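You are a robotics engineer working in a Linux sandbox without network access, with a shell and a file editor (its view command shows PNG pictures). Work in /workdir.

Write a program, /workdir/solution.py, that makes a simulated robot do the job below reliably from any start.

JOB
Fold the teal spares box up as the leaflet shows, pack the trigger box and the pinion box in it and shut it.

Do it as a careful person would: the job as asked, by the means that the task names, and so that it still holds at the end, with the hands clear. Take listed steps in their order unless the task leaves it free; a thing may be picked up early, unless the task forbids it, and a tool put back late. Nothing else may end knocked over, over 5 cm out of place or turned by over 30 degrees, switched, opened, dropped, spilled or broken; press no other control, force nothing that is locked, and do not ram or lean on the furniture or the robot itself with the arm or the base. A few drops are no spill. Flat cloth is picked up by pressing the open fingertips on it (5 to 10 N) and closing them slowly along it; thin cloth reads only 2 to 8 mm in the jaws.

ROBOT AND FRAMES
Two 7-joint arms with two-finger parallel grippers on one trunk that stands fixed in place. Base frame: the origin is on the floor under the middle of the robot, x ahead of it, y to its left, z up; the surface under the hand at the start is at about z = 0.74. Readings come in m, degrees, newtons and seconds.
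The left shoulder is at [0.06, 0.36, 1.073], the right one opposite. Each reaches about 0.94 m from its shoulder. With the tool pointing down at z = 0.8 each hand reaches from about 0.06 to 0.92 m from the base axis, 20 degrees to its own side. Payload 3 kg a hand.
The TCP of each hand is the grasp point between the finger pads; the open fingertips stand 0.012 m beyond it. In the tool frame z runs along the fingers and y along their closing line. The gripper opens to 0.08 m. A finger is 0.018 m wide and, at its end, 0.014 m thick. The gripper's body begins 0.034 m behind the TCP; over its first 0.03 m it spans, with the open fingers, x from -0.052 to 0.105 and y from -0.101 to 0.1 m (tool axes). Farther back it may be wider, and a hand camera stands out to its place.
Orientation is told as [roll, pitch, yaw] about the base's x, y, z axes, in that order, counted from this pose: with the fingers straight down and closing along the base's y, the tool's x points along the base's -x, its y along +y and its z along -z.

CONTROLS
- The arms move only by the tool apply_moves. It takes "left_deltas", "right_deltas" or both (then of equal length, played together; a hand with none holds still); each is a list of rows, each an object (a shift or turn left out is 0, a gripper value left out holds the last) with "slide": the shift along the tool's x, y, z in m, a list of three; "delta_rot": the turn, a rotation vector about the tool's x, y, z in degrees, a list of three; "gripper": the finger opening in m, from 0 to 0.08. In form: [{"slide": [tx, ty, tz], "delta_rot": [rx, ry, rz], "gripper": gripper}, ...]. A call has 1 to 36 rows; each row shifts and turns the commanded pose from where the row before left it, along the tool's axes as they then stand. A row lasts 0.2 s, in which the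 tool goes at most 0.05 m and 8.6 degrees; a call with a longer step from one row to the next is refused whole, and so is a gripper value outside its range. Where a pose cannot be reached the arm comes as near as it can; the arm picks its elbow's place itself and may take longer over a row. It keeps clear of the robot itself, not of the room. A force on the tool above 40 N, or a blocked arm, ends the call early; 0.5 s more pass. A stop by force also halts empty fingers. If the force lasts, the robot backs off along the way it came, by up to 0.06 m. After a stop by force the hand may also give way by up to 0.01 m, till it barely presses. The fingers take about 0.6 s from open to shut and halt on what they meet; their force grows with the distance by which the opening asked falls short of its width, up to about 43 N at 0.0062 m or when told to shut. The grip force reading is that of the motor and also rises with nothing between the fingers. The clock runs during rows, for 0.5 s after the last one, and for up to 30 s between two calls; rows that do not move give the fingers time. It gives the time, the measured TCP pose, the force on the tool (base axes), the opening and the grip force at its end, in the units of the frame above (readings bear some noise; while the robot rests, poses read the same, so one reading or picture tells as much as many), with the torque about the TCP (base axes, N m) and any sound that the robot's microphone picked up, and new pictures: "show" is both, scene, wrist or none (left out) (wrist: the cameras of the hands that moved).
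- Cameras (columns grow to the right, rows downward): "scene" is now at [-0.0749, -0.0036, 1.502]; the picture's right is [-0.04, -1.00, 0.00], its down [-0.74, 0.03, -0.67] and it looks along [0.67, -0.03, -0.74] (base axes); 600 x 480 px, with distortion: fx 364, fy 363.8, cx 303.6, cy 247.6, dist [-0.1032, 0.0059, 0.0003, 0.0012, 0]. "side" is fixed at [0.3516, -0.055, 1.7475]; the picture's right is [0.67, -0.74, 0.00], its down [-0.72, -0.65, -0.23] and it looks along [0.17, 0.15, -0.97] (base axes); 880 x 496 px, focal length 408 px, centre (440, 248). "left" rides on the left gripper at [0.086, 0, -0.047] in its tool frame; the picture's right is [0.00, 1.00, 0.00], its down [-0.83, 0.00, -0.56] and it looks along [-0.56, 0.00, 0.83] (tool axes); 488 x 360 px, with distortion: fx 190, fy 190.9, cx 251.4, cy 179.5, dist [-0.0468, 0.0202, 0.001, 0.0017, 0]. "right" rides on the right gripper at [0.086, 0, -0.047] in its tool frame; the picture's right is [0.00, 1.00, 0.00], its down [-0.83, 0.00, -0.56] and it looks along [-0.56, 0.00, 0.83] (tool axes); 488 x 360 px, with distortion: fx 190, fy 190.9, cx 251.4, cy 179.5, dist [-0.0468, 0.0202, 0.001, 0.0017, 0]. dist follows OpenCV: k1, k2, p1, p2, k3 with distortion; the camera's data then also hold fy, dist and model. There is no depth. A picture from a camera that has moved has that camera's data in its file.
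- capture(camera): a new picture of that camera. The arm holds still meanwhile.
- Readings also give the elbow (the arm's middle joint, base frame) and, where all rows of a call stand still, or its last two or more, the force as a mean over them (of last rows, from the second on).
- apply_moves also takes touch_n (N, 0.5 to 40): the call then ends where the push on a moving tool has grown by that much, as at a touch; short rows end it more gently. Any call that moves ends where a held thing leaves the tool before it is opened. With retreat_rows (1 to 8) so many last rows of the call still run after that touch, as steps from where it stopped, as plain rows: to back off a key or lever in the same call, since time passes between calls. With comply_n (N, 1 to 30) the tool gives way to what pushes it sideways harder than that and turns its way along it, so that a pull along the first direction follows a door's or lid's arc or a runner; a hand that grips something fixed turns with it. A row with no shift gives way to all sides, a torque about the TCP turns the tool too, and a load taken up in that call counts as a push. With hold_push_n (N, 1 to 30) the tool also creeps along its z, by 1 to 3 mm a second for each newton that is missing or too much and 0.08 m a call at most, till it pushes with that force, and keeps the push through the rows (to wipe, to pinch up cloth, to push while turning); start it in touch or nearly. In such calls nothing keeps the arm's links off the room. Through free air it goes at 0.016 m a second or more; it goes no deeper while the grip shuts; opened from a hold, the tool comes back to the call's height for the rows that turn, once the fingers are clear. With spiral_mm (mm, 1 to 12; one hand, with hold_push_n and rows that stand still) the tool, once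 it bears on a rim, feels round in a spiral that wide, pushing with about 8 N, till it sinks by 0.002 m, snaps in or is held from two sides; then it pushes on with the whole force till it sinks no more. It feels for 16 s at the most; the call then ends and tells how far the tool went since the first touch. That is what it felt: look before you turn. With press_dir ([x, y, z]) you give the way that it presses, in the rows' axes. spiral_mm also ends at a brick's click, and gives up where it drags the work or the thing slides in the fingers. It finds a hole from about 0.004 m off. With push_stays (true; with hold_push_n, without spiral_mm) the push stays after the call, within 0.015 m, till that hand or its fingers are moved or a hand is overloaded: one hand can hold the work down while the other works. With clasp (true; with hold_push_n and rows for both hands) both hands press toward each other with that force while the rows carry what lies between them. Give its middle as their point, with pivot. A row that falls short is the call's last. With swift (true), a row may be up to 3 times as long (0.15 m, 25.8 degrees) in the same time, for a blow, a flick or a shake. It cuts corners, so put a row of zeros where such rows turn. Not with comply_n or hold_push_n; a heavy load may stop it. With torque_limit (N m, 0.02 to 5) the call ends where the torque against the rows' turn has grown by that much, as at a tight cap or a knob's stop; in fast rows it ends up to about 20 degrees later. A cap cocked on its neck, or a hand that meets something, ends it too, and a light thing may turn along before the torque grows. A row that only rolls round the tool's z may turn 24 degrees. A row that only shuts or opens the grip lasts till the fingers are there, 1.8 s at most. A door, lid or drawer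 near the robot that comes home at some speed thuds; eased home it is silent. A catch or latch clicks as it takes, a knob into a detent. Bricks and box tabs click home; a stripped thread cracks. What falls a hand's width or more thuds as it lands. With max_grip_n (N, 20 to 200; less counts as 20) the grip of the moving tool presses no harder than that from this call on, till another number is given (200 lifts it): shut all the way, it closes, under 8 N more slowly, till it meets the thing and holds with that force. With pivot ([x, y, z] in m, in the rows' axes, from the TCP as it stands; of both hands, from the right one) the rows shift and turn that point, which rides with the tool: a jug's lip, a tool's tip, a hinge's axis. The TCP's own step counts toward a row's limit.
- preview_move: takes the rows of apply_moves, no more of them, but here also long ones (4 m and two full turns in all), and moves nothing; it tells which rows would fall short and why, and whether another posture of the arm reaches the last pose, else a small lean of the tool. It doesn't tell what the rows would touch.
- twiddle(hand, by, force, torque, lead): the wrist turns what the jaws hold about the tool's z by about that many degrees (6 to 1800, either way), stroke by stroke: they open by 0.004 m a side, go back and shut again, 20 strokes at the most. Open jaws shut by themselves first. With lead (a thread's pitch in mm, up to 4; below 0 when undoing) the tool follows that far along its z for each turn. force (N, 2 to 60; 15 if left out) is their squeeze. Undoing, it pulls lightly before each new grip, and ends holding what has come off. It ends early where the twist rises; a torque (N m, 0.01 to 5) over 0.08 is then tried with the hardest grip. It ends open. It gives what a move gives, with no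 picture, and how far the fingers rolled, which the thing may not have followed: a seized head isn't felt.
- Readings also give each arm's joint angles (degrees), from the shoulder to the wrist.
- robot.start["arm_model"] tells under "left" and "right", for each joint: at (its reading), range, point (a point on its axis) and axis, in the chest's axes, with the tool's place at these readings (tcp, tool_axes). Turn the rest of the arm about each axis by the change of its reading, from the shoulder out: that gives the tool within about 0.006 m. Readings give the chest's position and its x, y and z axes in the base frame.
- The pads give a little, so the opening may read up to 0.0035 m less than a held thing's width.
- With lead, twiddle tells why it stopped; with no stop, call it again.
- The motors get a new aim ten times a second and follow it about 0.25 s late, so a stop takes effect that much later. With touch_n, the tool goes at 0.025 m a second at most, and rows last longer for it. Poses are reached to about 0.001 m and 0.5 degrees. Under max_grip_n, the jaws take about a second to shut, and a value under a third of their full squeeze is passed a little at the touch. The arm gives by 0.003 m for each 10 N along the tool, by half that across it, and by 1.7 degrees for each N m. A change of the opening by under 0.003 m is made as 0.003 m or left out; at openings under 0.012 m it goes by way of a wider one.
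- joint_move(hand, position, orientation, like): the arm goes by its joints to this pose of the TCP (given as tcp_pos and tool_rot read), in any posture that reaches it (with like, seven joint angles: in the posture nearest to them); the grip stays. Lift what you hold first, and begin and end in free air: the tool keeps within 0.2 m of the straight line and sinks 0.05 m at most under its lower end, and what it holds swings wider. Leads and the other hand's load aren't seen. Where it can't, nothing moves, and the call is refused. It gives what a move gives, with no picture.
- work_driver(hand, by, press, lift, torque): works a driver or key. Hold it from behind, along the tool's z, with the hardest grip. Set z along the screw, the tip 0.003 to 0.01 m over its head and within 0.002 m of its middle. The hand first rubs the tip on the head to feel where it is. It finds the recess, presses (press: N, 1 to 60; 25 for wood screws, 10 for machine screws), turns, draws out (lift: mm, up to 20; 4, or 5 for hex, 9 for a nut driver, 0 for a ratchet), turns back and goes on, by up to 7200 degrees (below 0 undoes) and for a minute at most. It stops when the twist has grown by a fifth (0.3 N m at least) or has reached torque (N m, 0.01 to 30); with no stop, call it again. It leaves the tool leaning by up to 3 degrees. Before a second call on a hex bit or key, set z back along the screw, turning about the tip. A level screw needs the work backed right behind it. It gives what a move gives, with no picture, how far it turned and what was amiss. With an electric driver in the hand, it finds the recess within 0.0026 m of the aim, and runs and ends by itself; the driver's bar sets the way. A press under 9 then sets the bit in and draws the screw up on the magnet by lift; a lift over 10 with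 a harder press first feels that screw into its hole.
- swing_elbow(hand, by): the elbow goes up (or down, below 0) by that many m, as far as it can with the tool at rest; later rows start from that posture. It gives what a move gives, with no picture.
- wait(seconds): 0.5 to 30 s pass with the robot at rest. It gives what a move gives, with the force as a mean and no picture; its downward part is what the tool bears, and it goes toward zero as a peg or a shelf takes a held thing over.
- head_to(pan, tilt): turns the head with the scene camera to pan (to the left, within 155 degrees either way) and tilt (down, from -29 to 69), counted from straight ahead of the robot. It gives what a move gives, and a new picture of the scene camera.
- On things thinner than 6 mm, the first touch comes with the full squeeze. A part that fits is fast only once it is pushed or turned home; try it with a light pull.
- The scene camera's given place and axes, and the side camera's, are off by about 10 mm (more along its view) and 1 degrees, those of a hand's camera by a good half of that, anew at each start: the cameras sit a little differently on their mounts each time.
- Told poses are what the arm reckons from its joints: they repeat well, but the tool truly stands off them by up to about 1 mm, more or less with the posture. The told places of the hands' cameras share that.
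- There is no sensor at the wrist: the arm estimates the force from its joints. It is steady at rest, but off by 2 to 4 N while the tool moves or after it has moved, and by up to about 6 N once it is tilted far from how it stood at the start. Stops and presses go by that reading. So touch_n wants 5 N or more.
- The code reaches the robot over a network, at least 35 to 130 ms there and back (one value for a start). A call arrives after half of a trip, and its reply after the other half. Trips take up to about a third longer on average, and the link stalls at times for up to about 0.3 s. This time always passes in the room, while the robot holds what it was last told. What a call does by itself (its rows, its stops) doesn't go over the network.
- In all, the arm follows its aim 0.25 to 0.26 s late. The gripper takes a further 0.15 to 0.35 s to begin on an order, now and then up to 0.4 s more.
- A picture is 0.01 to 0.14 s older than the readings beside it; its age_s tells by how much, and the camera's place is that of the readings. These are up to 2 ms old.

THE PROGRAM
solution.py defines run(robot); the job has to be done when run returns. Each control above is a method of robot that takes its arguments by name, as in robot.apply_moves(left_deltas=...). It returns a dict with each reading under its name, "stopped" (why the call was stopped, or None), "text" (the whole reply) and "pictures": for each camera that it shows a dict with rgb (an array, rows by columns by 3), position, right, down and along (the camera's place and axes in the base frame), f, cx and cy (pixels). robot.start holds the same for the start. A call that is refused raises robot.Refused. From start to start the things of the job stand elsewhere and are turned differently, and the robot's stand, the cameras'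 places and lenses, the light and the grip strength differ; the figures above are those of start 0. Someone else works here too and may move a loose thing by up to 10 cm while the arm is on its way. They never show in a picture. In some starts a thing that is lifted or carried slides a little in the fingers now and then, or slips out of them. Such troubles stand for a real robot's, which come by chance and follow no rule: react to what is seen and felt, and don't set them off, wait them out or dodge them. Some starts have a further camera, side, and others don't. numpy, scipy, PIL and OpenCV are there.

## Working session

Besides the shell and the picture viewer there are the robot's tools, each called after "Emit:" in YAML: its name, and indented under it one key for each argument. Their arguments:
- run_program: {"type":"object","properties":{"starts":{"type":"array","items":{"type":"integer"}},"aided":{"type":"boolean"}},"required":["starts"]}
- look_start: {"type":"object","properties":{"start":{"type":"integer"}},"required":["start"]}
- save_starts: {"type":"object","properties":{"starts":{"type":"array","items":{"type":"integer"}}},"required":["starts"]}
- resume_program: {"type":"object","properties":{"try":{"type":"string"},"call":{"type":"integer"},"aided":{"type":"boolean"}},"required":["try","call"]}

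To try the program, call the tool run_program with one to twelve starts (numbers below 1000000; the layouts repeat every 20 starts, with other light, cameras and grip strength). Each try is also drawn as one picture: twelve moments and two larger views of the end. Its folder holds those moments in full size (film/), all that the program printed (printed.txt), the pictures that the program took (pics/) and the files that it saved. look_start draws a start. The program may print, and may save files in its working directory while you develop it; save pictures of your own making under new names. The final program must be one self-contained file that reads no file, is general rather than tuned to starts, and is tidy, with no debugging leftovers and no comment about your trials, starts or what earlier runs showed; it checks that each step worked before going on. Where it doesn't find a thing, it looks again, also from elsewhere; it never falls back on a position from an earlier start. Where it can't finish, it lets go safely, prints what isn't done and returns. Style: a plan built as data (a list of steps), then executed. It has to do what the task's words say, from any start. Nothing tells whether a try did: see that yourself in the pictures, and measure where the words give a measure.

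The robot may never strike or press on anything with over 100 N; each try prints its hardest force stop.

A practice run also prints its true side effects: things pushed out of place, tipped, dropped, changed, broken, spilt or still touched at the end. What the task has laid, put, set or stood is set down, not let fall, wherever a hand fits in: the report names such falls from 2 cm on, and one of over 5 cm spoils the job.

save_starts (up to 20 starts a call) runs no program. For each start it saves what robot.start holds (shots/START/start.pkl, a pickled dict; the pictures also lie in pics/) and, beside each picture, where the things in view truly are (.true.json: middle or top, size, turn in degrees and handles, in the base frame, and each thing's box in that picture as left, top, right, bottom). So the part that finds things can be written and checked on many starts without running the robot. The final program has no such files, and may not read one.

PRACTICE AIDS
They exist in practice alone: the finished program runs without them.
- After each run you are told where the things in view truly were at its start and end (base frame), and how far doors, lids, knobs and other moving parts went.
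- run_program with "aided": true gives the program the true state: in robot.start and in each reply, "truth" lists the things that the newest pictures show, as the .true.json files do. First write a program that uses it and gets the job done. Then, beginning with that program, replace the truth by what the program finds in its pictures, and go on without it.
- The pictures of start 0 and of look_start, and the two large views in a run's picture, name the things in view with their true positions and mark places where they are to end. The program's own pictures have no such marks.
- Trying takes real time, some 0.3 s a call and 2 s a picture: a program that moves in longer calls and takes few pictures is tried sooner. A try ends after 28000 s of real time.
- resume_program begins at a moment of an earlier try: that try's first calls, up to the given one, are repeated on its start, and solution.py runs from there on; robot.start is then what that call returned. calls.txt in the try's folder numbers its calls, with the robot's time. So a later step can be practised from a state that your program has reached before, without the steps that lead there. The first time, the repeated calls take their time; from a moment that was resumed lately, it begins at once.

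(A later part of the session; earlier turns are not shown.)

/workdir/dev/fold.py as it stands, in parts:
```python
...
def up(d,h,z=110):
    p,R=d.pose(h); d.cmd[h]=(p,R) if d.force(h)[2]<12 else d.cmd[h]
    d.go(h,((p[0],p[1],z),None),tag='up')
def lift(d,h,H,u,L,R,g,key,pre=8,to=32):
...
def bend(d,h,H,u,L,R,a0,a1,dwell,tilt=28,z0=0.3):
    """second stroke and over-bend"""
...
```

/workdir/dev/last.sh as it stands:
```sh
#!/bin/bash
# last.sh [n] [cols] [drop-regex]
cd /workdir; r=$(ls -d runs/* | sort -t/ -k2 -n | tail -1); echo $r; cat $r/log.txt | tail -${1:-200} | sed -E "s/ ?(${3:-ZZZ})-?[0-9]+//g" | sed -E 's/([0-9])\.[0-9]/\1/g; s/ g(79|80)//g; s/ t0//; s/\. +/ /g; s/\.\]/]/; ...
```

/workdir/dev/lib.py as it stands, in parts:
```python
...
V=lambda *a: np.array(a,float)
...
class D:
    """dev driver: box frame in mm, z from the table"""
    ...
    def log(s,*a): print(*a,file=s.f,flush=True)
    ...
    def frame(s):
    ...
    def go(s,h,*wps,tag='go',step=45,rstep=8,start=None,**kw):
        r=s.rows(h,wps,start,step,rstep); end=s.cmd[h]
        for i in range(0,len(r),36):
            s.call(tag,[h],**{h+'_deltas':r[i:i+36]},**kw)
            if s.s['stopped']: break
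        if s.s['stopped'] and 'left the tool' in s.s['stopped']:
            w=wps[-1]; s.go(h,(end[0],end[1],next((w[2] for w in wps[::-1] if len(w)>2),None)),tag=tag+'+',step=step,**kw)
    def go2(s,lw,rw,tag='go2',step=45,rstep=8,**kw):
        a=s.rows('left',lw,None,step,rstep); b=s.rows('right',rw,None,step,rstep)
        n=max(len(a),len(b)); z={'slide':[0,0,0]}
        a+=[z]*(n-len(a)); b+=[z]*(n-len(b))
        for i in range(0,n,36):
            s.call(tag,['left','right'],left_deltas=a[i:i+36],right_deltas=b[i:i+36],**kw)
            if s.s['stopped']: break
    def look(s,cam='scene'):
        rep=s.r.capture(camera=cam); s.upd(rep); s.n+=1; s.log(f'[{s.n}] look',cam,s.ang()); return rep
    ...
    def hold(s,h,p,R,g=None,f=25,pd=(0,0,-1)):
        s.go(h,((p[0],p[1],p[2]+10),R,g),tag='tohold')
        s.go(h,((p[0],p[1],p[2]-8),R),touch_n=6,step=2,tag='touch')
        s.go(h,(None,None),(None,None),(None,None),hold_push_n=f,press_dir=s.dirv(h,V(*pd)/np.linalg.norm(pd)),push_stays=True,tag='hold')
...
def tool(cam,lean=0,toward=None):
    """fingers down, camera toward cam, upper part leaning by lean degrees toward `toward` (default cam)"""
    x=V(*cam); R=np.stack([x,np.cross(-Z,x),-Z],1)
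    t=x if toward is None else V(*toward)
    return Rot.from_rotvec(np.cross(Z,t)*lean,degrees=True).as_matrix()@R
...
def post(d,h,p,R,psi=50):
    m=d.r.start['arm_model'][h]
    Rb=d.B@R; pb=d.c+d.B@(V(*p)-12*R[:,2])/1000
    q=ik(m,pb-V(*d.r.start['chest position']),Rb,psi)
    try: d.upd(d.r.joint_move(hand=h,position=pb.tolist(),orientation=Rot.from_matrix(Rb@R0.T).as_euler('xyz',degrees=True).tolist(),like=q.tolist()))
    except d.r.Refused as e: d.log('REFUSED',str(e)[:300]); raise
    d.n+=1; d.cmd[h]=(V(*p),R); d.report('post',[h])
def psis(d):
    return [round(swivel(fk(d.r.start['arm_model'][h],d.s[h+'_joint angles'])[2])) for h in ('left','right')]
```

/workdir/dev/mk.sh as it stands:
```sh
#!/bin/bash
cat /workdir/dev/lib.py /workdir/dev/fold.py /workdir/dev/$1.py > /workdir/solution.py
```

```bash
cd /workdir; cat >> dev/fold.py <<'E'
def wings(d,aw=145,af=168):
    d.look(); d.frame()
    post(d,'right',(-60,-50,200),tool(-X,20)); post(d,'left',(60,300,200),tool(-X))
    d.go2([((150,218,150),tool(-X),40)],[((-60,205,150),tool(-X,20),80)])
    d.hold('right',(-35,205,6),tool(-X,20),f=30,pd=(-.2,0,-1))
    d.frame(); d.log(psis(d))
    lift(d,'left',V(87,218,0),X,37,tool(-X),40,'RW',to=36)
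    bend(d,'left',V(87,218,0),X,37,tool(-X),12,aw,8)
    up(d,'right')
    d.go2([((60,340,200),tool(-X))],[((-150,100,110),tool(-X))])
    post(d,'left',(60,340,200),tool(X,-3),62); d.look(); d.frame()
    d.go('left',((35,218,110),tool(X,-2),80))
    d.hold('left',(35,218,4),tool(X,-2),f=30,pd=(-.1,0,-1))
    d.frame(); d.log(psis(d))
    lift(d,'right',V(-87,205,0),-X,37,tool(-X),30,'LW',to=36)
    bend(d,'right',V(-87,205,0),-X,37,tool(-X),12,aw,8)
    d.log(psis(d))
    up(d,'left')
    d.go2([((0,380,200),None)],[((-60,0,200),None)])
def flap(d,af=170):
    post(d,'left',(0,380,200),tool(Y)); post(d,'right',(0,0,200),tool(-Y,15)); d.look(); d.frame()
    d.go('right',((0,172,100),tool(-Y,12),80))
    d.hold('right',(0,172,5),tool(-Y,12),f=30,pd=(0,-.1,-1))
    d.frame(); d.log(psis(d))
    lift(d,'left',V(0,280,0),Y,36,tool(Y),80,'FL',to=36)
    bend(d,'left',V(0,280,0),Y,36,tool(Y),12,af,8,tilt=22)
    up(d,'right')
    d.go2([((0,380,200),None)],[((0,0,200),None)])
E
cat > dev/e12.py <<'E'
def run(robot):
    d=D(robot)
    try:
        d.go('right',((0,-120,200),None))
        wings(d); flap(d)
    except SystemExit: pass
    d.look('side'); d.look()
E
dev/mk.sh e12
```

```text
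(no output)
```

Emit:
resume_program:
  try: "043_start14"
  call: 122
  aided: true

```text
start 14: the program ran to its end; ended at 398 s after 55 calls; force stops 0; side effects: none; picture: runs/044_start14/film.png
truly, at the start (base frame, m): teal spares box middle [0.518, 0.091, 0.741], turned 9.0 degrees; trigger box middle [0.633, -0.313, 0.754], turned -109.0 degrees; teal spares box inside top [0.518, 0.093, 0.743], turned 9.0 degrees; pinion box middle [0.617, -0.157, 0.756], turned -104.0 degrees; teal spares box back wall middle [0.502, 0.194, 0.741], turned to -0.0 degrees (shut 90.0, open 0.0); teal spares box left side middle [0.406, 0.073, 0.741], turned to 0.0 degrees (shut 90.0, open 0.0); teal spares box left back ear middle [0.389, 0.175, 0.741], turned to 0.0 degrees (shut 90.0, open 0.0); teal spares box right side middle [0.631, 0.109, 0.741], turned to 0.0 degrees (shut 90.0, open 0.0); teal spares box right back ear middle [0.614, 0.212, 0.741], turned to 0.0 degrees (shut 90.0, open 0.0); teal spares box lid middle [0.486, 0.292, 0.741], turned to 0.0 degrees (shut 90.0, open 0.0); teal spares box front wall middle [0.535, -0.012, 0.741], turned to -0.0 degrees (shut 90.0, open 0.0); teal spares box wall top middle [0.539, -0.037, 0.741], turned to -0.0 degrees (shut 90.0, open 0.0); teal spares box left lid wing middle [0.382, 0.278, 0.741], turned to 0.0 degrees (shut 90.0, open 0.0); teal spares box left front ear middle [0.423, -0.033, 0.741], turned to -0.0 degrees (shut 90.0, open 0.0); teal spares box right lid wing middle [0.588, 0.311, 0.741], turned to 0.0 degrees (shut 90.0, open 0.0); teal spares box right front ear middle [0.648, 0.004, 0.741], turned to -0.0 degrees (shut 90.0, open 0.0)
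truly, at the end (base frame, m): teal spares box middle [0.524, 0.066, 0.742], turned 10.0 degrees; trigger box middle [0.633, -0.313, 0.754], turned -109.0 degrees; teal spares box inside top [0.524, 0.067, 0.743], turned 10.0 degrees; pinion box middle [0.617, -0.157, 0.756], turned -104.0 degrees; teal spares box wall top middle [0.537, -0.012, 0.786], turned to 90.6 degrees (shut 90.0, open 0.0); teal spares box inner wall middle [0.537, -0.008, 0.764], turned to 88.4 degrees (shut 90.0, open 0.0); teal spares box front wall middle [0.538, -0.015, 0.764], turned to 89.4 degrees (shut 90.0, open 0.0); teal spares box left side middle [0.434, 0.051, 0.764], turned to 90.3 degrees (shut 90.0, open 0.0); teal spares box right side middle [0.615, 0.081, 0.764], turned to 90.0 degrees (shut 90.0, open 0.0); teal spares box left front ear middle [0.475, -0.022, 0.764], turned to 89.6 degrees (shut 90.0, open 0.0); teal spares box right front ear middle [0.599, -0.001, 0.764], turned to 89.6 degrees (shut 90.0, open 0.0); teal spares box left back ear middle [0.446, 0.134, 0.764], turned to 85.4 degrees (shut 90.0, open 0.0); teal spares box right back ear middle [0.576, 0.158, 0.764], turned to 81.2 degrees (shut 90.0, open 0.0); teal spares box lid flap middle [0.479, 0.338, 0.759], turned to 102.4 degrees (shut 90.0, open 0.0); teal spares box back wall middle [0.507, 0.169, 0.742], turned to -0.1 degrees (shut 90.0, open 0.0); teal spares box right lid wing middle [0.578, 0.284, 0.759], turned to 81.9 degrees (shut 90.0, open 0.0)
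truly, parts that move: teal spares box back wall turns from 90 (shut) to 0 (open) degrees: -0 at the start, -0.1 to -0 on the way, -0.1 at the end; teal spares box left side turns from 90 (shut) to 0 (open) degrees: 0 at the start, 0 to 90.4 on the way, 90.3 at the end; teal spares box left back ear turns from 90 (shut) to 0 (open) degrees: 0 at the start, 0 to 85.5 on the way, 85.4 at the end; teal spares box right side turns from 90 (shut) to 0 (open) degrees: 0 at the start, 0 to 90.1 on the way, 90 at the end; teal spares box right back ear turns from 90 (shut) to 0 (open) degrees: 0 at the start, 0 to 81.3 on the way, 81.2 at the end; teal spares box lid turns from 90 (shut) to 0 (open) degrees: 0 at the start, 0 to 0.2 on the way, 0.1 at the end; teal spares box front wall turns from 90 (shut) to 0 (open) degrees: -0 at the start, -0 to 90.6 on the way, 89.4 at the end; teal spares box wall top turns from 90 (shut) to 0 (open) degrees: -0 at the start, -0 to 90.7 on the way, 90.6 at the end
```

```bash
cd /workdir && dev/last.sh 70 170 'LBE|RBE|LFE|RFE|LS|RS|FW|WT|IW'
```

```text
runs/044_start14
[1] go: r (0 -119 200) F(-1 2 -0) b[0 0 2] y9
[2] look scene b[0 0 2] y9
[3] post: r (-59 -50 199) F(0 0 0) b[0 0 2] y9
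[4] post: l (60 299 200) F(-1 0 0) b[0 0 2] y9
[5] go2: l (149 217 149) F(-2 -1 0) g40 r (-61 204 150) F(0 1 0) b[0 0 2] y9
[6] tohold: r (-35 205 16) F(-1 2 -1) b[0 0 2] y9
[7] touch: r (-36 205 6) F(-2 2 0) b[1 0 2] y9 TOUCH
[8] hold: r (-35 205 5) F(-2 -4 27) b[1 0 2] y9
[48, 53]
[9] go: l (137 217 5) F(-1 0 1) g40 b[0 0 2] y9
[10] touch table: l (137 217 0) F(0 -1 0) g40 b[0 0 2] y9 TOUCH
[11] touch edge: l (133 217 1) F(0 0 0) g40 b[0 0 2] y9 RW1 TOUCH
[12] lift: l (122 219 25) F(10 1 4) g40 b[-1 1 2] y10 RW38
[13] back: l (137 217 21) F(-1 0 0) g40 b[-1 1 2] y10 RW14
[14] bend 145: l (73 217 16) F(1 0 3) g39 b[-1 1 2] y10 RW138
[15] wait: l (73 217 16) F(0 0 3) g39 b[-1 1 2] y10 RW139
[16] back: l (118 218 76) F(-2 0 0) g40 b[-1 1 2] y10 RW82
[17] up: r (-40 206 93) F(-1 0 1) b[-1 1 2] y10 RW82
[18] go2: l (60 340 199) F(-2 0 0) g40 r (-150 100 110) F(-1 0 1) b[-1 1 2] y10 RW82
[19] post: l (60 340 199) F(0 0 0) g40 b[-1 1 2] y10 RW82
[20] look scene b[-1 1 2] y10 RW82
[21] go: l (34 218 109) F(-1 0 0) b[0 0 2] y10 RW82
[22] tohold: l (35 217 13) F(-1 0 1) b[0 0 2] y10 RW82
[23] touch: l (34 217 3) F(-1 0 1) b[0 0 2] y10 RW82 TOUCH
[24] hold: l (35 217 3) F(-3 4 29) b[0 0 2] y10 RW82
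[57, 57]
[25] go: r (-141 179 73) F(-2 0 1) g30 b[0 0 2] y10 RW82 TXT right : row 3 (row 3: the arm would meet the other arm; short by 03 m and 0 degrees)
[26] touch table: r (-141 190 40) F(-2 1 1) g30 b[0 0 2] y10 RW82
[27] touch table: r (-141 200 8) F(-2 1 1) g30 b[0 0 2] y10 RW82
[28] touch table: r (-141 203 0) F(-1 1 -0) g30 b[0 0 2] y10 RW82 TOUCH
[29] touch edge: r (-141 203 0) F(-1 1 -0) g30 b[0 0 2] y10 RW82
[30] lift: r (-142 205 0) F(-2 0 0) g30 b[0 0 2] y10 RW82 TXT right : row 2 (row 2: the arm would meet the other arm; short by 009 m and 0 degrees)
[31] back: r (-146 203 21) F(-4 2 2) g30 b[0 0 2] y10 RW82
[32] bend 145: r (-141 204 8) F(-1 0 1) g30 b[0 0 2] y10 RW82 TXT right : row 2 (row 2: the arm would meet the other arm; short by 007 m and 0 degrees)
[33] wait: r (-140 204 8) F(0 0 0) g30 b[0 0 2] y10 RW82
[34] back: r (-117 204 34) F(0 2 -0) g30 b[0 0 2] y10 RW82 TXT right : row 11 (row 11: the arm would meet the other arm; short by 019 m and 4 degrees)
[57, 10]
[35] up: l (33 218 98) F(0 0 0) b[-1 0 2] y10 RW82
[36] go2: l (-1 379 200) F(-2 0 0) r (-60 0 199) F(0 1 -1) g30 b[-1 0 2] y10
[37] post: l (0 380 200) F(-1 0 -0) b[-1 0 2] y10
[38] post: r (0 0 200) F(-1 0 -0) g30 b[-1 0 2] y10 RW82
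[39] look scene b[-1 0 2] y10 RW82
[40] go: r (0 171 100) F(0 0 0) b[0 0 2] y10 RW82
[41] tohold: r (0 172 15) F(-2 0 0) b[0 0 2] y10 RW82
[42] touch: r (0 172 4) F(0 0 0) b[0 0 2] y10 RW82 TOUCH
[43] hold: r (0 172 4) F(-8 -7 28) b[0 0 2] y10 RW82
[50, 49]
[44] go: l (0 329 6) F(-1 -1 0) b[0 0 2] y10 RW82
[45] touch table: l (0 328 0) F(-2 0 0) b[0 0 2] y10 RW82 TOUCH
[46] touch edge: l (0 325 1) F(-1 1 0) b[1 0 2] y10 RW82 TOUCH
[47] lift: l (0 317 22) F(-1 16 7) b[0 -1 2] y10 RW82 FL37
[48] back: l (0 329 20) F(-1 0 0) b[0 -1 2] y10 RW82 FL13
[49] bend 170: l (1 263 7) F(-5 4 11) b[0 -1 2] y10 RW82 FL167
[50] wait: l (1 263 7) F(-2 4 10) b[0 -1 2] y10 RW82 FL172
[51] back: l (0 310 75) F(-1 0 0) b[0 -1 2] y10 RW82 FL102
[52] up: r (1 168 93) F(-1 0 1) b[0 -1 2] y10 RW82 FL102
[53] go2: l (1 380 199) F(-1 0 0) r (0 0 200) F(-2 0 1) b[0 -1 2] y10 RW82 FL102
[54] look side b[0 -1 2] y10 RW82 FL102
[55] look scene b[0 -1 2] y10 RW82 FL102
```

```bash
cd /workdir && cat dev/lib.py && ls
```

```text
import numpy as np, os
from scipy.spatial.transform import Rotation as Rot
R0=np.diag([-1.,1,-1])
def toR(rpy): return Rot.from_euler('xyz',rpy,degrees=True).as_matrix()@R0
def rx(a): return Rot.from_euler('x',a,degrees=True).as_matrix()
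def ry(a): return Rot.from_euler('y',a,degrees=True).as_matrix()
def rz(a): return Rot.from_euler('z',a,degrees=True).as_matrix()
fm=lambda v: '('+' '.join(f'{x:.1f}' for x in v)+')'
V=lambda *a: np.array(a,float)
SHORT={'left side':'LS','right side':'RS','left front ear':'LFE','right front ear':'RFE','left back ear':'LBE','right back ear':'RBE','front wall':'FW','wall top':'WT','inner wall':'IW','back wall':'BW','lid':'LID','left lid wing':'LW','right lid wing':'RW','lid flap':'FL'}
class D:
    """dev driver: box frame in mm, z from the table"""
    def __init__(s,robot):
        s.r=robot; s.s=robot.start; s.f=open('log.txt','w'); s.th={}; s.n=0
        s.upd(s.s); s.frame(); s.cmd={h:s.pose(h) for h in ('left','right')}
    def log(s,*a): print(*a,file=s.f,flush=True)
    def upd(s,rep):
        if 'left_tcp_pos' in rep: s.s=rep
        s.seen={t['name']:t for t in rep.get('truth',[])}
        s.th.update(s.seen)
    def frame(s):
        b=s.th['teal spares box']; c=V(b['centre'][0],b['centre'][1],.74); y=(b['yaw']+90)%180-90
        P={'left side':(-91.5,0),'right side':(91.5,0),'front wall':(0,-81.5),'back wall':(0,81.5)}
        A=[(0,0)]; Bq=[c[:2]*1000]
        for k,v in P.items():
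            if 'teal spares box '+k in s.seen: A.append(v); Bq.append(V(*s.seen['teal spares box '+k]['pivot'][:2])*1000)
        A=np.array(A,float); Bq=np.array(Bq)
        if len(A)>=4:
            a=A-A.mean(0); q=Bq-Bq.mean(0)
            y2=np.degrees(np.arctan2((a[:,0]*q[:,1]-a[:,1]*q[:,0]).sum(),(a*q).sum()))
            y=np.clip(y2,y-.5,y+.5); c[:2]=(Bq.mean(0)-rz(y)[:2,:2]@A.mean(0))/1000
        B=rz(y)
        if hasattr(s,'cmd'):
            for h,(p,R) in s.cmd.items(): s.cmd[h]=(B.T@(s.B@p+(s.c-c)*1000),B.T@s.B@R)
        s.c=c; s.B=B
    def ang(s):
        b=s.th['teal spares box']
        o=f"box {np.round(s.B.T@(V(*b['centre'])-s.c)*1000,0)} y{b['yaw']} t{b.get('tilt')} "
        return o+' '.join(f"{v}{s.seen['teal spares box '+k]['now']:.0f}" for k,v in SHORT.items() if 'teal spares box '+k in s.seen and abs(s.seen['teal spares box '+k]['now'])>0.4)
    def pose(s,h):
        R=s.B.T@toR(s.s[h+'_tool_rot'])
        p=s.B.T@(V(*s.s[h+'_tcp_pos'])-s.c)*1000
        return p+R[:,2]*12,R
    def force(s,h): return s.B.T@V(*s.s[h+'_wrist_force'])
    def rows(s,h,wps,start=None,step=45,rstep=8):
        p,R=start or s.cmd[h]; out=[]
        for w in wps:
            p2=V(*w[0]) if w[0] is not None else p; R2=w[1] if len(w)>1 and w[1] is not None else R; g=w[2] if len(w)>2 else None
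            rv=Rot.from_matrix(R.T@R2).as_rotvec(degrees=True)
            n=int(max(np.ceil((np.linalg.norm(p2-p)+12*np.radians(np.linalg.norm(rv)))/step),np.ceil(np.linalg.norm(rv)/rstep),1))
            dp=(p2-p)/n
            for i in range(n):
                Rn=R@Rot.from_rotvec(rv/n,degrees=True).as_matrix()
                d=dp-12*(Rn[:,2]-R[:,2])
                r={'slide':[float(v) for v in R.T@d/1000],'delta_rot':[float(v) for v in rv/n]}
                if g is not None: r['gripper']=g/1000
                out.append(r); R=Rn
            p=p2
        s.cmd[h]=(p,R)
        return out
    def call(s,tag,hs,**kw):
        s.upd(s.r.apply_moves(**kw)); s.n+=1
        if s.s['stopped'] or 'out of reach' in s.s['text'] or 'hold_push_n' in kw or 'comply_n' in kw:
            for h in hs: s.cmd[h]=s.pose(h)
        for h in hs:
            if np.linalg.norm(s.force(h))<6 and np.linalg.norm(s.cmd[h][0]-s.pose(h)[0])>2.5: s.cmd[h]=s.pose(h)
        s.report(tag,hs)
        if s.s['stopped'] and 'changed by as much' not in s.s['stopped'] and 'left the tool' not in s.s['stopped'] and getattr(s,'strict',1): raise SystemExit
    def report(s,tag,hs):
        o=f"[{s.n}] {tag}: "
        for h in (('left','right') if getattr(s,'both',0) else hs):
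            p,R=s.pose(h); o+=f"{h[0]} {fm(p)} F{fm(s.force(h))} g{s.s[h+'_opening']*1000:.1f} "
        o+=s.ang()
        if s.s['stopped']: o+=' TOUCH' if 'changed by as much' in s.s['stopped'] else ' STOP '+str(s.s['stopped'])[11:400]
        extra=[l for l in s.s['text'].split('\n') if not l.startswith(('time','left_','right_','chest','head pan','left joints','right joints','truth','stops so far'))]
        if extra and not s.s['stopped']: o+=' TXT '+' | '.join(extra)[:250]
        s.log(o)
    def go(s,h,*wps,tag='go',step=45,rstep=8,start=None,**kw):
        r=s.rows(h,wps,start,step,rstep); end=s.cmd[h]
        for i in range(0,len(r),36):
            s.call(tag,[h],**{h+'_deltas':r[i:i+36]},**kw)
            if s.s['stopped']: break
        if s.s['stopped'] and 'left the tool' in s.s['stopped']:
            w=wps[-1]; s.go(h,(end[0],end[1],next((w[2] for w in wps[::-1] if len(w)>2),None)),tag=tag+'+',step=step,**kw)
    def go2(s,lw,rw,tag='go2',step=45,rstep=8,**kw):
        a=s.rows('left',lw,None,step,rstep); b=s.rows('right',rw,None,step,rstep)
        n=max(len(a),len(b)); z={'slide':[0,0,0]}
        a+=[z]*(n-len(a)); b+=[z]*(n-len(b))
        for i in range(0,n,36):
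            s.call(tag,['left','right'],left_deltas=a[i:i+36],right_deltas=b[i:i+36],**kw)
            if s.s['stopped']: break
    def look(s,cam='scene'):
        rep=s.r.capture(camera=cam); s.upd(rep); s.n+=1; s.log(f'[{s.n}] look',cam,s.ang()); return rep
    def wait(s,t,hs=()):
        while t>30: s.r.wait(seconds=30); t-=30; s.n+=1
        s.upd(s.r.wait(seconds=t)); s.n+=1; s.report('wait',hs)
    def a(s,k): return s.th['teal spares box '+{v:k for k,v in SHORT.items()}[k]]['now']
    def bx(s): return s.B.T@(V(*s.th['teal spares box']['centre'])-s.c)*1000
    def dirv(s,h,v): return [float(x) for x in s.pose(h)[1].T@V(*v)]
    def hold(s,h,p,R,g=None,f=25,pd=(0,0,-1)):
        s.go(h,((p[0],p[1],p[2]+10),R,g),tag='tohold')
        s.go(h,((p[0],p[1],p[2]-8),R),touch_n=6,step=2,tag='touch')
        s.go(h,(None,None),(None,None),(None,None),hold_push_n=f,press_dir=s.dirv(h,V(*pd)/np.linalg.norm(pd)),push_stays=True,tag='hold')
def arc(p,a0,a1,u=V(1,0,0),L=45.5,n=None):
    n=n or int(abs(a1-a0)/4+.99)
    f=lambda a: L*((1-np.cos(np.radians(a)))*u+V(0,0,np.sin(np.radians(a))))
    return [(p+f(a)-f(a0),None) for a in np.linspace(a0,a1,n+1)[1:]]

Z=V(0,0,1); X=V(1,0,0); Y=V(0,1,0)
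def tool(cam,lean=0,toward=None):
    """fingers down, camera toward cam, upper part leaning by lean degrees toward `toward` (default cam)"""
    x=V(*cam); R=np.stack([x,np.cross(-Z,x),-Z],1)
    t=x if toward is None else V(*toward)
    return Rot.from_rotvec(np.cross(Z,t)*lean,degrees=True).as_matrix()@R
def turn(d,h,p,R,g=None,tag='turn'):
    """move with yaw kept in the arm's range"""
    p0,Ra=d.cmd[h]
    mid=-60 if h=='left' else 40
    def yw(Q):
        Q=d.B@Q; return (np.degrees(np.arctan2(-Q[1,0],-Q[0,0]))-mid+180)%360-180+mid
    dy=yw(R)-yw(Ra); w=[]
    if abs(dy)>100: w.append(((p0+V(*p))/2,rz(dy/2)@Ra,g))
    d.go(h,*w,(p,R,g),tag=tag)
from scipy.optimize import least_squares
def fk(m,q):
    R=np.eye(3); t=np.zeros(3); pts=[]
    for a,p,dq in zip(m['axis'],m['point'],np.asarray(q)-m['at']):
        pts.append(R@p+t); Q=Rot.from_rotvec(V(*a)*dq,degrees=True).as_matrix()
        t=t+R@(p-Q@p); R=R@Q
    return R@m['tcp']+t,R@np.array(m['tool_axes']).T,pts
def swivel(pts):
    n=pts[4]-pts[0]; n/=np.linalg.norm(n); o=np.cross(Z,n)*np.sign(pts[0][1]); o/=np.linalg.norm(o)
    u=Z-n*n[2]; u/=np.linalg.norm(u); e=pts[3]-pts[0]
    return np.degrees(np.arctan2(e@o,e@u))
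def ik(m,p,R,psi):
    def res(q):
        t,Q,pts=fk(m,q); return np.r_[(t-p)*1000,Rot.from_matrix(Q@R.T).as_rotvec(degrees=True)*3,(swivel(pts)-psi)*.3]
    lo,hi=np.array(m['range']).T; lo[1]=0
    return min((least_squares(res,[-20,55,65,115,-65,55,s],bounds=(lo+4,hi-4),max_nfev=40) for s in (-130,40)),key=lambda r:r.cost+1e-5*abs(r.x[6]+45)).x
MODEL={}
def post(d,h,p,R,psi=50):
    m=d.r.start['arm_model'][h]
    Rb=d.B@R; pb=d.c+d.B@(V(*p)-12*R[:,2])/1000
    q=ik(m,pb-V(*d.r.start['chest position']),Rb,psi)
    try: d.upd(d.r.joint_move(hand=h,position=pb.tolist(),orientation=Rot.from_matrix(Rb@R0.T).as_euler('xyz',degrees=True).tolist(),like=q.tolist()))
    except d.r.Refused as e: d.log('REFUSED',str(e)[:300]); raise
    d.n+=1; d.cmd[h]=(V(*p),R); d.report('post',[h])
def psis(d):
    return [round(swivel(fk(d.r.start['arm_model'][h],d.s[h+'_joint angles'])[2])) for h in ('left','right')]
dev
geom.py
pics
runs
shots
solution.py
start0
truthsum.py
viz.py
```

```bash
cd /workdir && cat dev/fold.py && cat dev/e12.py && cat dev/mk.sh dev/last.sh dev/crop.py && cat viz.py
```

```text
c_=lambda a: np.cos(np.radians(a)); s_=lambda a: np.sin(np.radians(a))
def up(d,h,z=110):
    p,R=d.pose(h); d.cmd[h]=(p,R) if d.force(h)[2]<12 else d.cmd[h]
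    d.go(h,((p[0],p[1],z),None),tag='up')
def lift(d,h,H,u,L,R,g,key,pre=8,to=32):
    P=lambda r,z: H+u*r+Z*z
    d.go(h,(P(L+14,60),R,g),(P(L+14,6),R))
    d.go(h,(P(L+14,-5),R),touch_n=5,step=1,tag='touch table')
    z=d.pose(h)[0][2]
    d.go(h,(P(L+14,z+1),R),(P(L,z+1),R),touch_n=6,step=2,tag='touch edge')
    r=(d.pose(h)[0]-H)@u
    q=P(r-pre,z+.3)
    d.go(h,(P(r+1,z+.3),R),(q,R),(q,R),*arc(q,0,to,u=-u,L=L,n=6),tag='lift')
    d.go(h,(P(r+5,L*np.sin(np.radians(to))),R),tag='back')
    return r-9-L,z
def bend(d,h,H,u,L,R,a0,a1,dwell,tilt=28,z0=0.3):
    """second stroke and over-bend"""
    c=lambda a: np.cos(np.radians(a)); s=lambda a: np.sin(np.radians(a))
    def W(r,z,t=0):
        Q=Rot.from_rotvec(np.cross(Z,u)*t,degrees=True).as_matrix()
        return (H+u*r+Z*z+Q@u*9,Q@R)
    zt=max(L*s(a0)-7,1.2); e=L*s(a0)-zt
    w=[W(L+5,z0+zt)]
    for b in np.linspace(a0,70,9):
        t=max(0,b-25)*.36
        w.append(W(L*c(b)+1.5*s(b)-3-e*s(t),z0+L*s(b)-e*c(t),t))
    r=L-9
    for b in np.linspace(85,a1,7):
        w.append(W(r*c(b)+1.5*s(b),1.5+r*s(b)-1.5*c(b),min(tilt,16+(b-70)*.3)))
    d.go(h,*w,tag=f'bend {a1}',step=15)
    d.wait(dwell,[h])
    d.go(h,*w[-2:-7:-1],W(L*.6,L-5,10),W(L*.6,L+40),tag='back',step=25)
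def ear(d,h,sx,sy,R,a1=132,dwell=7,r=40,a0=-28,g=50):
    def W(b,extra=0,z=None):
        z=7+11*s_(max(b,0)) if z is None else z
        dd=V(-sx*s_(b),sy*c_(b),0); n=V(sx*c_(b),sy*s_(b),0)
        return (V(sx*(92.5-g/2-7),sy*78,z)+r*dd+(7*abs(n[0])+9*abs(n[1])+1.5+extra)*n,R,g)
    p,Q,_=W(a0,8)
    d.go(h,((p[0],p[1],70),R,g),((p[0],p[1],60),R,g),W(a0,8),*[W(b) for b in np.linspace(a0,20,5)],tag=f'ear {sx} {sy}')
    d.go(h,*[W(b) for b in np.linspace(32,90,6)],tag=f'ear 90')
    d.go(h,*[W(b) for b in np.linspace(100,a1,4)],tag=f'ear max')
    d.wait(dwell,[h])
    w=[W(b,0,z) for b,z in zip(np.linspace(a1,80,5)[1:],(14,12,10,8))]+[W(76,10,7)]
    d.go(h,*w,w[-1],(w[-1][0]+Z*55,R),tag='back')
def sides(d):
    post(d,'left',(60,200,200),tool(-X)); post(d,'right',(-60,-150,200),tool(-X,20))
    d.go2([((160,0,150),tool(-X),80)],[((-60,0,150),tool(-X,20),80)])
    d.hold('right',(-35,0,6),tool(-X,20),f=30,pd=(-.2,0,-1))
    d.frame(); d.log(psis(d))
    e,z=lift(d,'left',V(91.5,0,0),X,45.5,tool(-X),80,'RS')
    d.frame()
    bend(d,'left',V(91.5,0,0),X,45.5,tool(-X),9,158,8)
    d.log(psis(d))
    up(d,'right')
    d.go2([((60,200,200),tool(-X))],[((-150,-60,110),tool(-X))])
    post(d,'left',(60,200,200),tool(X,-3),62); d.look(); d.frame()
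    d.go('left',((35,25,110),tool(X,-2)))
    d.hold('left',(35,25,4),tool(X,-2),f=30,pd=(-.1,0,-1))
    d.frame(); d.log(psis(d))
    e,z=lift(d,'right',V(-91.5,-15,0),-X,45.5,tool(-X),80,'LS')
    d.frame()
    bend(d,'right',V(-91.5,-15,0),-X,45.5,tool(-X),9,158,8)
    d.log(psis(d))
    up(d,'left')
    d.go2([((0,220,200),None)],[((-60,-200,200),None)])
def ears(d):
    d.look(); d.frame()
    post(d,'left',(0,220,200),tool(Y)); post(d,'right',(0,-200,200),tool(-Y)); d.look(); d.frame()
    d.go('left',((0,62,100),None))
    d.hold('left',(0,62,3),tool(Y),f=20)
    for sx in (1,-1): ear(d,'right',sx,-1,tool(-Y))
    d.log(psis(d))
    up(d,'left'); d.go2([((0,150,100),None)],[((0,-55,100),None,80)])
    d.hold('right',(0,-55,3),tool(-Y),f=20)
    for sx in (1,-1): ear(d,'left',sx,1,tool(Y),r=36)
    d.log(psis(d))
    up(d,'right')
def front(d):
    d.look(); d.frame()
    d.go2([((0,35,100),tool(Y),80)],[((0,-192,120),tool(-Y),80)])
    d.hold('left',(0,35,3),tool(Y),f=28)
    d.frame()
    H=V(0,-81.5,0); u=-Y; R=tool(-Y); h='right'
    e0,z0=lift(d,h,V(0,-126.6,0),u,51,R,80,'FW',pre=7,to=40)
    def W(r,z,t=0,e=0):
        Q=Rot.from_rotvec(np.cross(Z,u)*t,degrees=True).as_matrix()
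        return (H+u*(r+e0)+Z*(z+z0)+Q@(u*9-Z*e),Q@R)
    d.go(h,W(102,1.2),tag='s2 low',step=15)
    C=91
    E=lambda b: W(C*c_(b),C*s_(b),min(22,(b-8)*1.0),11)
    d.go(h,E(8),E(12),E(16),E(20),E(25),tag='s2a',step=15)
    d.go(h,E(30),E(35),E(40),tag='s2b',step=15)
    d.go(h,E(47),E(54),E(60),tag='s2c',step=15)
    w=[W(26,59,22),W(14,56,22),W(3,55,22),W(-1,55,22)]
    d.go(h,*w[:2],tag='s2d',step=15); d.go(h,*w[2:],tag='s2e',step=15)
    d.wait(5,[h])
    d.go(h,W(30,50,22),W(70,50,22),W(90,130),tag='back')
    up(d,'left'); d.go('left',((0,60,100),None))
    d.hold('left',(0,60,3),tool(Y),f=28)
def roll(d,x=0):
    if d.a('FW')<30: raise SystemExit
    h='right'
    def W(T,s,w=None,fw=90,phi=25):
        a=np.clip(T-24,T*.45,97)
        B=V(x,-81.5-44.9*c_(fw)+6.6*s_(a),46.4+6.6*c_(a)); dd=V(0,s_(T),c_(T)); n=V(0,-c_(T),s_(T)); e=V(0,c_(phi),s_(phi))
        P=B+s*dd+(1.5+max(0,-14*e@n))*n
        if w is None: w=(P[1]+84.5)/c_(phi)
        return (P-e*w/2,tool(-X,phi,-Y),w)
    d.go(h,((x,-190,130),tool(-X,25,-Y),40))
    d.go(h,((x,-178,60),None),tag='down')
    d.go(h,((x,-134,70),None),W(22,26,40,82),tag='in',step=20)
    d.go(h,W(35,25,40),W(45,25,40),tag='T45',step=8)
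    d.go(h,W(60,26,44),W(75,31,48),tag='T75',step=8)
    d.go(h,W(88,37),tag='T90',step=8)
    d.cmd['left']=d.pose('left'); d.go('left',((0,60,20),None),((0,64,58),tool(Y,8)),((0,108,62),tool(Y)),tag='off')
    d.go(h,W(105,38,phi=16),tag='T105',step=5)
    d.go(h,W(120,38,phi=8),tag='T120',step=5)
    d.go(h,W(135,38,phi=2),tag='T135',step=5)
    d.go(h,W(150,38,phi=0),tag='T147',step=5)
    d.hold('left',(0,108,3),tool(Y),f=30); d.both=1
    p,R=d.pose(h); w=d.s[h+'_opening']*1000
    d.go(h,((p[0],p[1]-3,p[2]),None,w-6),(None,None),(None,None),tag='sq1')
    d.go(h,((p[0],p[1]-7,p[2]),None,0),(None,None),(None,None),(None,None),tag='squeeze'); d.log([l for l in d.s['text'].split('\n') if 'oun' in l or 'lick' in l],d.s[h+'_gripper_force'])
    for f in (15,24,30):
        d.go(h,*[(None,None)]*8,hold_push_n=f,press_dir=d.dirv(h,(0,-1,0)),tag=f'push {f}'); d.log([l for l in d.s['text'].split('\n') if 'oun' in l or 'lick' in l],d.s[h+'_gripper_force'])
    p,R=d.pose(h); d.cmd[h]=(p,R)
    up(d,'left',60)
    d.go(h,(None,None,40),(None,None),tag='open')
    up(d,h)
def wings(d,aw=145,af=168):
    d.look(); d.frame()
    post(d,'right',(-60,-50,200),tool(-X,20)); post(d,'left',(60,300,200),tool(-X))
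    d.go2([((150,218,150),tool(-X),40)],[((-60,205,150),tool(-X,20),80)])
    d.hold('right',(-35,205,6),tool(-X,20),f=30,pd=(-.2,0,-1))
    d.frame(); d.log(psis(d))
    lift(d,'left',V(87,218,0),X,37,tool(-X),40,'RW',to=36)
    bend(d,'left',V(87,218,0),X,37,tool(-X),12,aw,8)
    up(d,'right')
    d.go2([((60,340,200),tool(-X))],[((-150,100,110),tool(-X))])
    post(d,'left',(60,340,200),tool(X,-3),62); d.look(); d.frame()
    d.go('left',((35,218,110),tool(X,-2),80))
    d.hold('left',(35,218,4),tool(X,-2),f=30,pd=(-.1,0,-1))
    d.frame(); d.log(psis(d))
    lift(d,'right',V(-87,205,0),-X,37,tool(-X),30,'LW',to=36)
    bend(d,'right',V(-87,205,0),-X,37,tool(-X),12,aw,8)
    d.log(psis(d))
    up(d,'left')
    d.go2([((0,380,200),None)],[((-60,0,200),None)])
def flap(d,af=170):
    post(d,'left',(0,380,200),tool(Y)); post(d,'right',(0,0,200),tool(-Y,15)); d.look(); d.frame()
    d.go('right',((0,172,100),tool(-Y,12),80))
    d.hold('right',(0,172,5),tool(-Y,12),f=30,pd=(0,-.1,-1))
    d.frame(); d.log(psis(d))
    lift(d,'left',V(0,280,0),Y,36,tool(Y),80,'FL',to=36)
    bend(d,'left',V(0,280,0),Y,36,tool(Y),12,af,8,tilt=22)
    up(d,'right')
    d.go2([((0,380,200),None)],[((0,0,200),None)])
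def run(robot):
    d=D(robot)
    try:
        d.go('right',((0,-120,200),None))
        wings(d); flap(d)
    except SystemExit: pass
    d.look('side'); d.look()
#!/bin/bash
cat /workdir/dev/lib.py /workdir/dev/fold.py /workdir/dev/$1.py > /workdir/solution.py
#!/bin/bash
# last.sh [n] [cols] [drop-regex]
cd /workdir; r=$(ls -d runs/* | sort -t/ -k2 -n | tail -1); echo $r; cat $r/log.txt | tail -${1:-200} | sed -E "s/ ?(${3:-ZZZ})-?[0-9]+//g" | sed -E 's/([0-9])\.[0-9]/\1/g; s/ g(79|80)//g; s/ t0//; s/\. +/ /g; s/\.\]/]/; s/hand out of reach, approached as far as the arm can//; s/box \[ */b[/; s/-0 /0 /g; s/  +/ /g' | cut -c1-${2:-230}; tail -5 $r/printed.txt
import sys,glob; sys.path.insert(0,'/workdir')
from viz import *
# crop.py out.png half  file1 file2 ... : crops round the box's true centre
out=sys.argv[1]; T=[]
for f in sys.argv[3:]:
    im=np.array(Image.open(f).convert('RGB')); a=im.astype(int)
    m=((a[...,1]>a[...,0]*1.45)&(a[...,2]>a[...,0]*1.3)&(a[...,1]>40)).astype('uint8')
    n,l,st,c=cv2.connectedComponentsWithStats(cv2.morphologyEx(m,cv2.MORPH_OPEN,np.ones((5,5)))); k=1+np.argmax(st[1:,4])
    x,y,w,h=st[k,:4]; H=int(sys.argv[2]) or int(max(w,h)*.6)
    cx,cy=x+w//2,y+h//2
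    T.append(np.array(Image.fromarray(im).crop((cx-H,cy-H*3//4,cx+H,cy+H*3//4)).resize((640,480),Image.BICUBIC)))
while len(T)%2: T.append(T[0]*0)
Image.fromarray(np.vstack([np.hstack(T[i:i+2]) for i in range(0,len(T),2)])).save(out)
import json,numpy as np,cv2
from PIL import Image
def load(path):
    c=json.load(open(path.replace('.png','.json')))
    c={k:(np.array(v) if isinstance(v,list) else v) for k,v in c.items()}
    c['rgb']=np.array(Image.open(path).convert('RGB')); return c
def project(c,P):
    d=np.asarray(P,float)-c['position']
    z=d@c['along']; x=d@c['right']/z; y=d@c['down']/z
    if 'dist' in c:
        k1,k2,p1,p2,k3=c['dist']; r=x*x+y*y; k=1+k1*r+k2*r*r+k3*r**3
        x,y=x*k+2*p1*x*y+p2*(r+2*x*x),y*k+p1*(r+2*y*y)+2*p2*x*y
    return np.stack([c['f']*x+c['cx'],c.get('fy',c['f'])*y+c['cy']],-1)
def rect(c,cen,yaw,z=.743,xr=(-.16,.16),yr=(-.2,.33),s=3000):
    a=np.radians(yaw)
    X,Y=np.meshgrid(np.arange(xr[1],xr[0],-1/s),np.arange(yr[1],yr[0],-1/s),indexing='ij')
    P=np.stack([cen[0]+X*np.cos(a)-Y*np.sin(a),cen[1]+X*np.sin(a)+Y*np.cos(a),0*X+z],-1)
    uv=project(c,P).astype(np.float32)
    return cv2.remap(c['rgb'],uv[...,0],uv[...,1],cv2.INTER_CUBIC)
```

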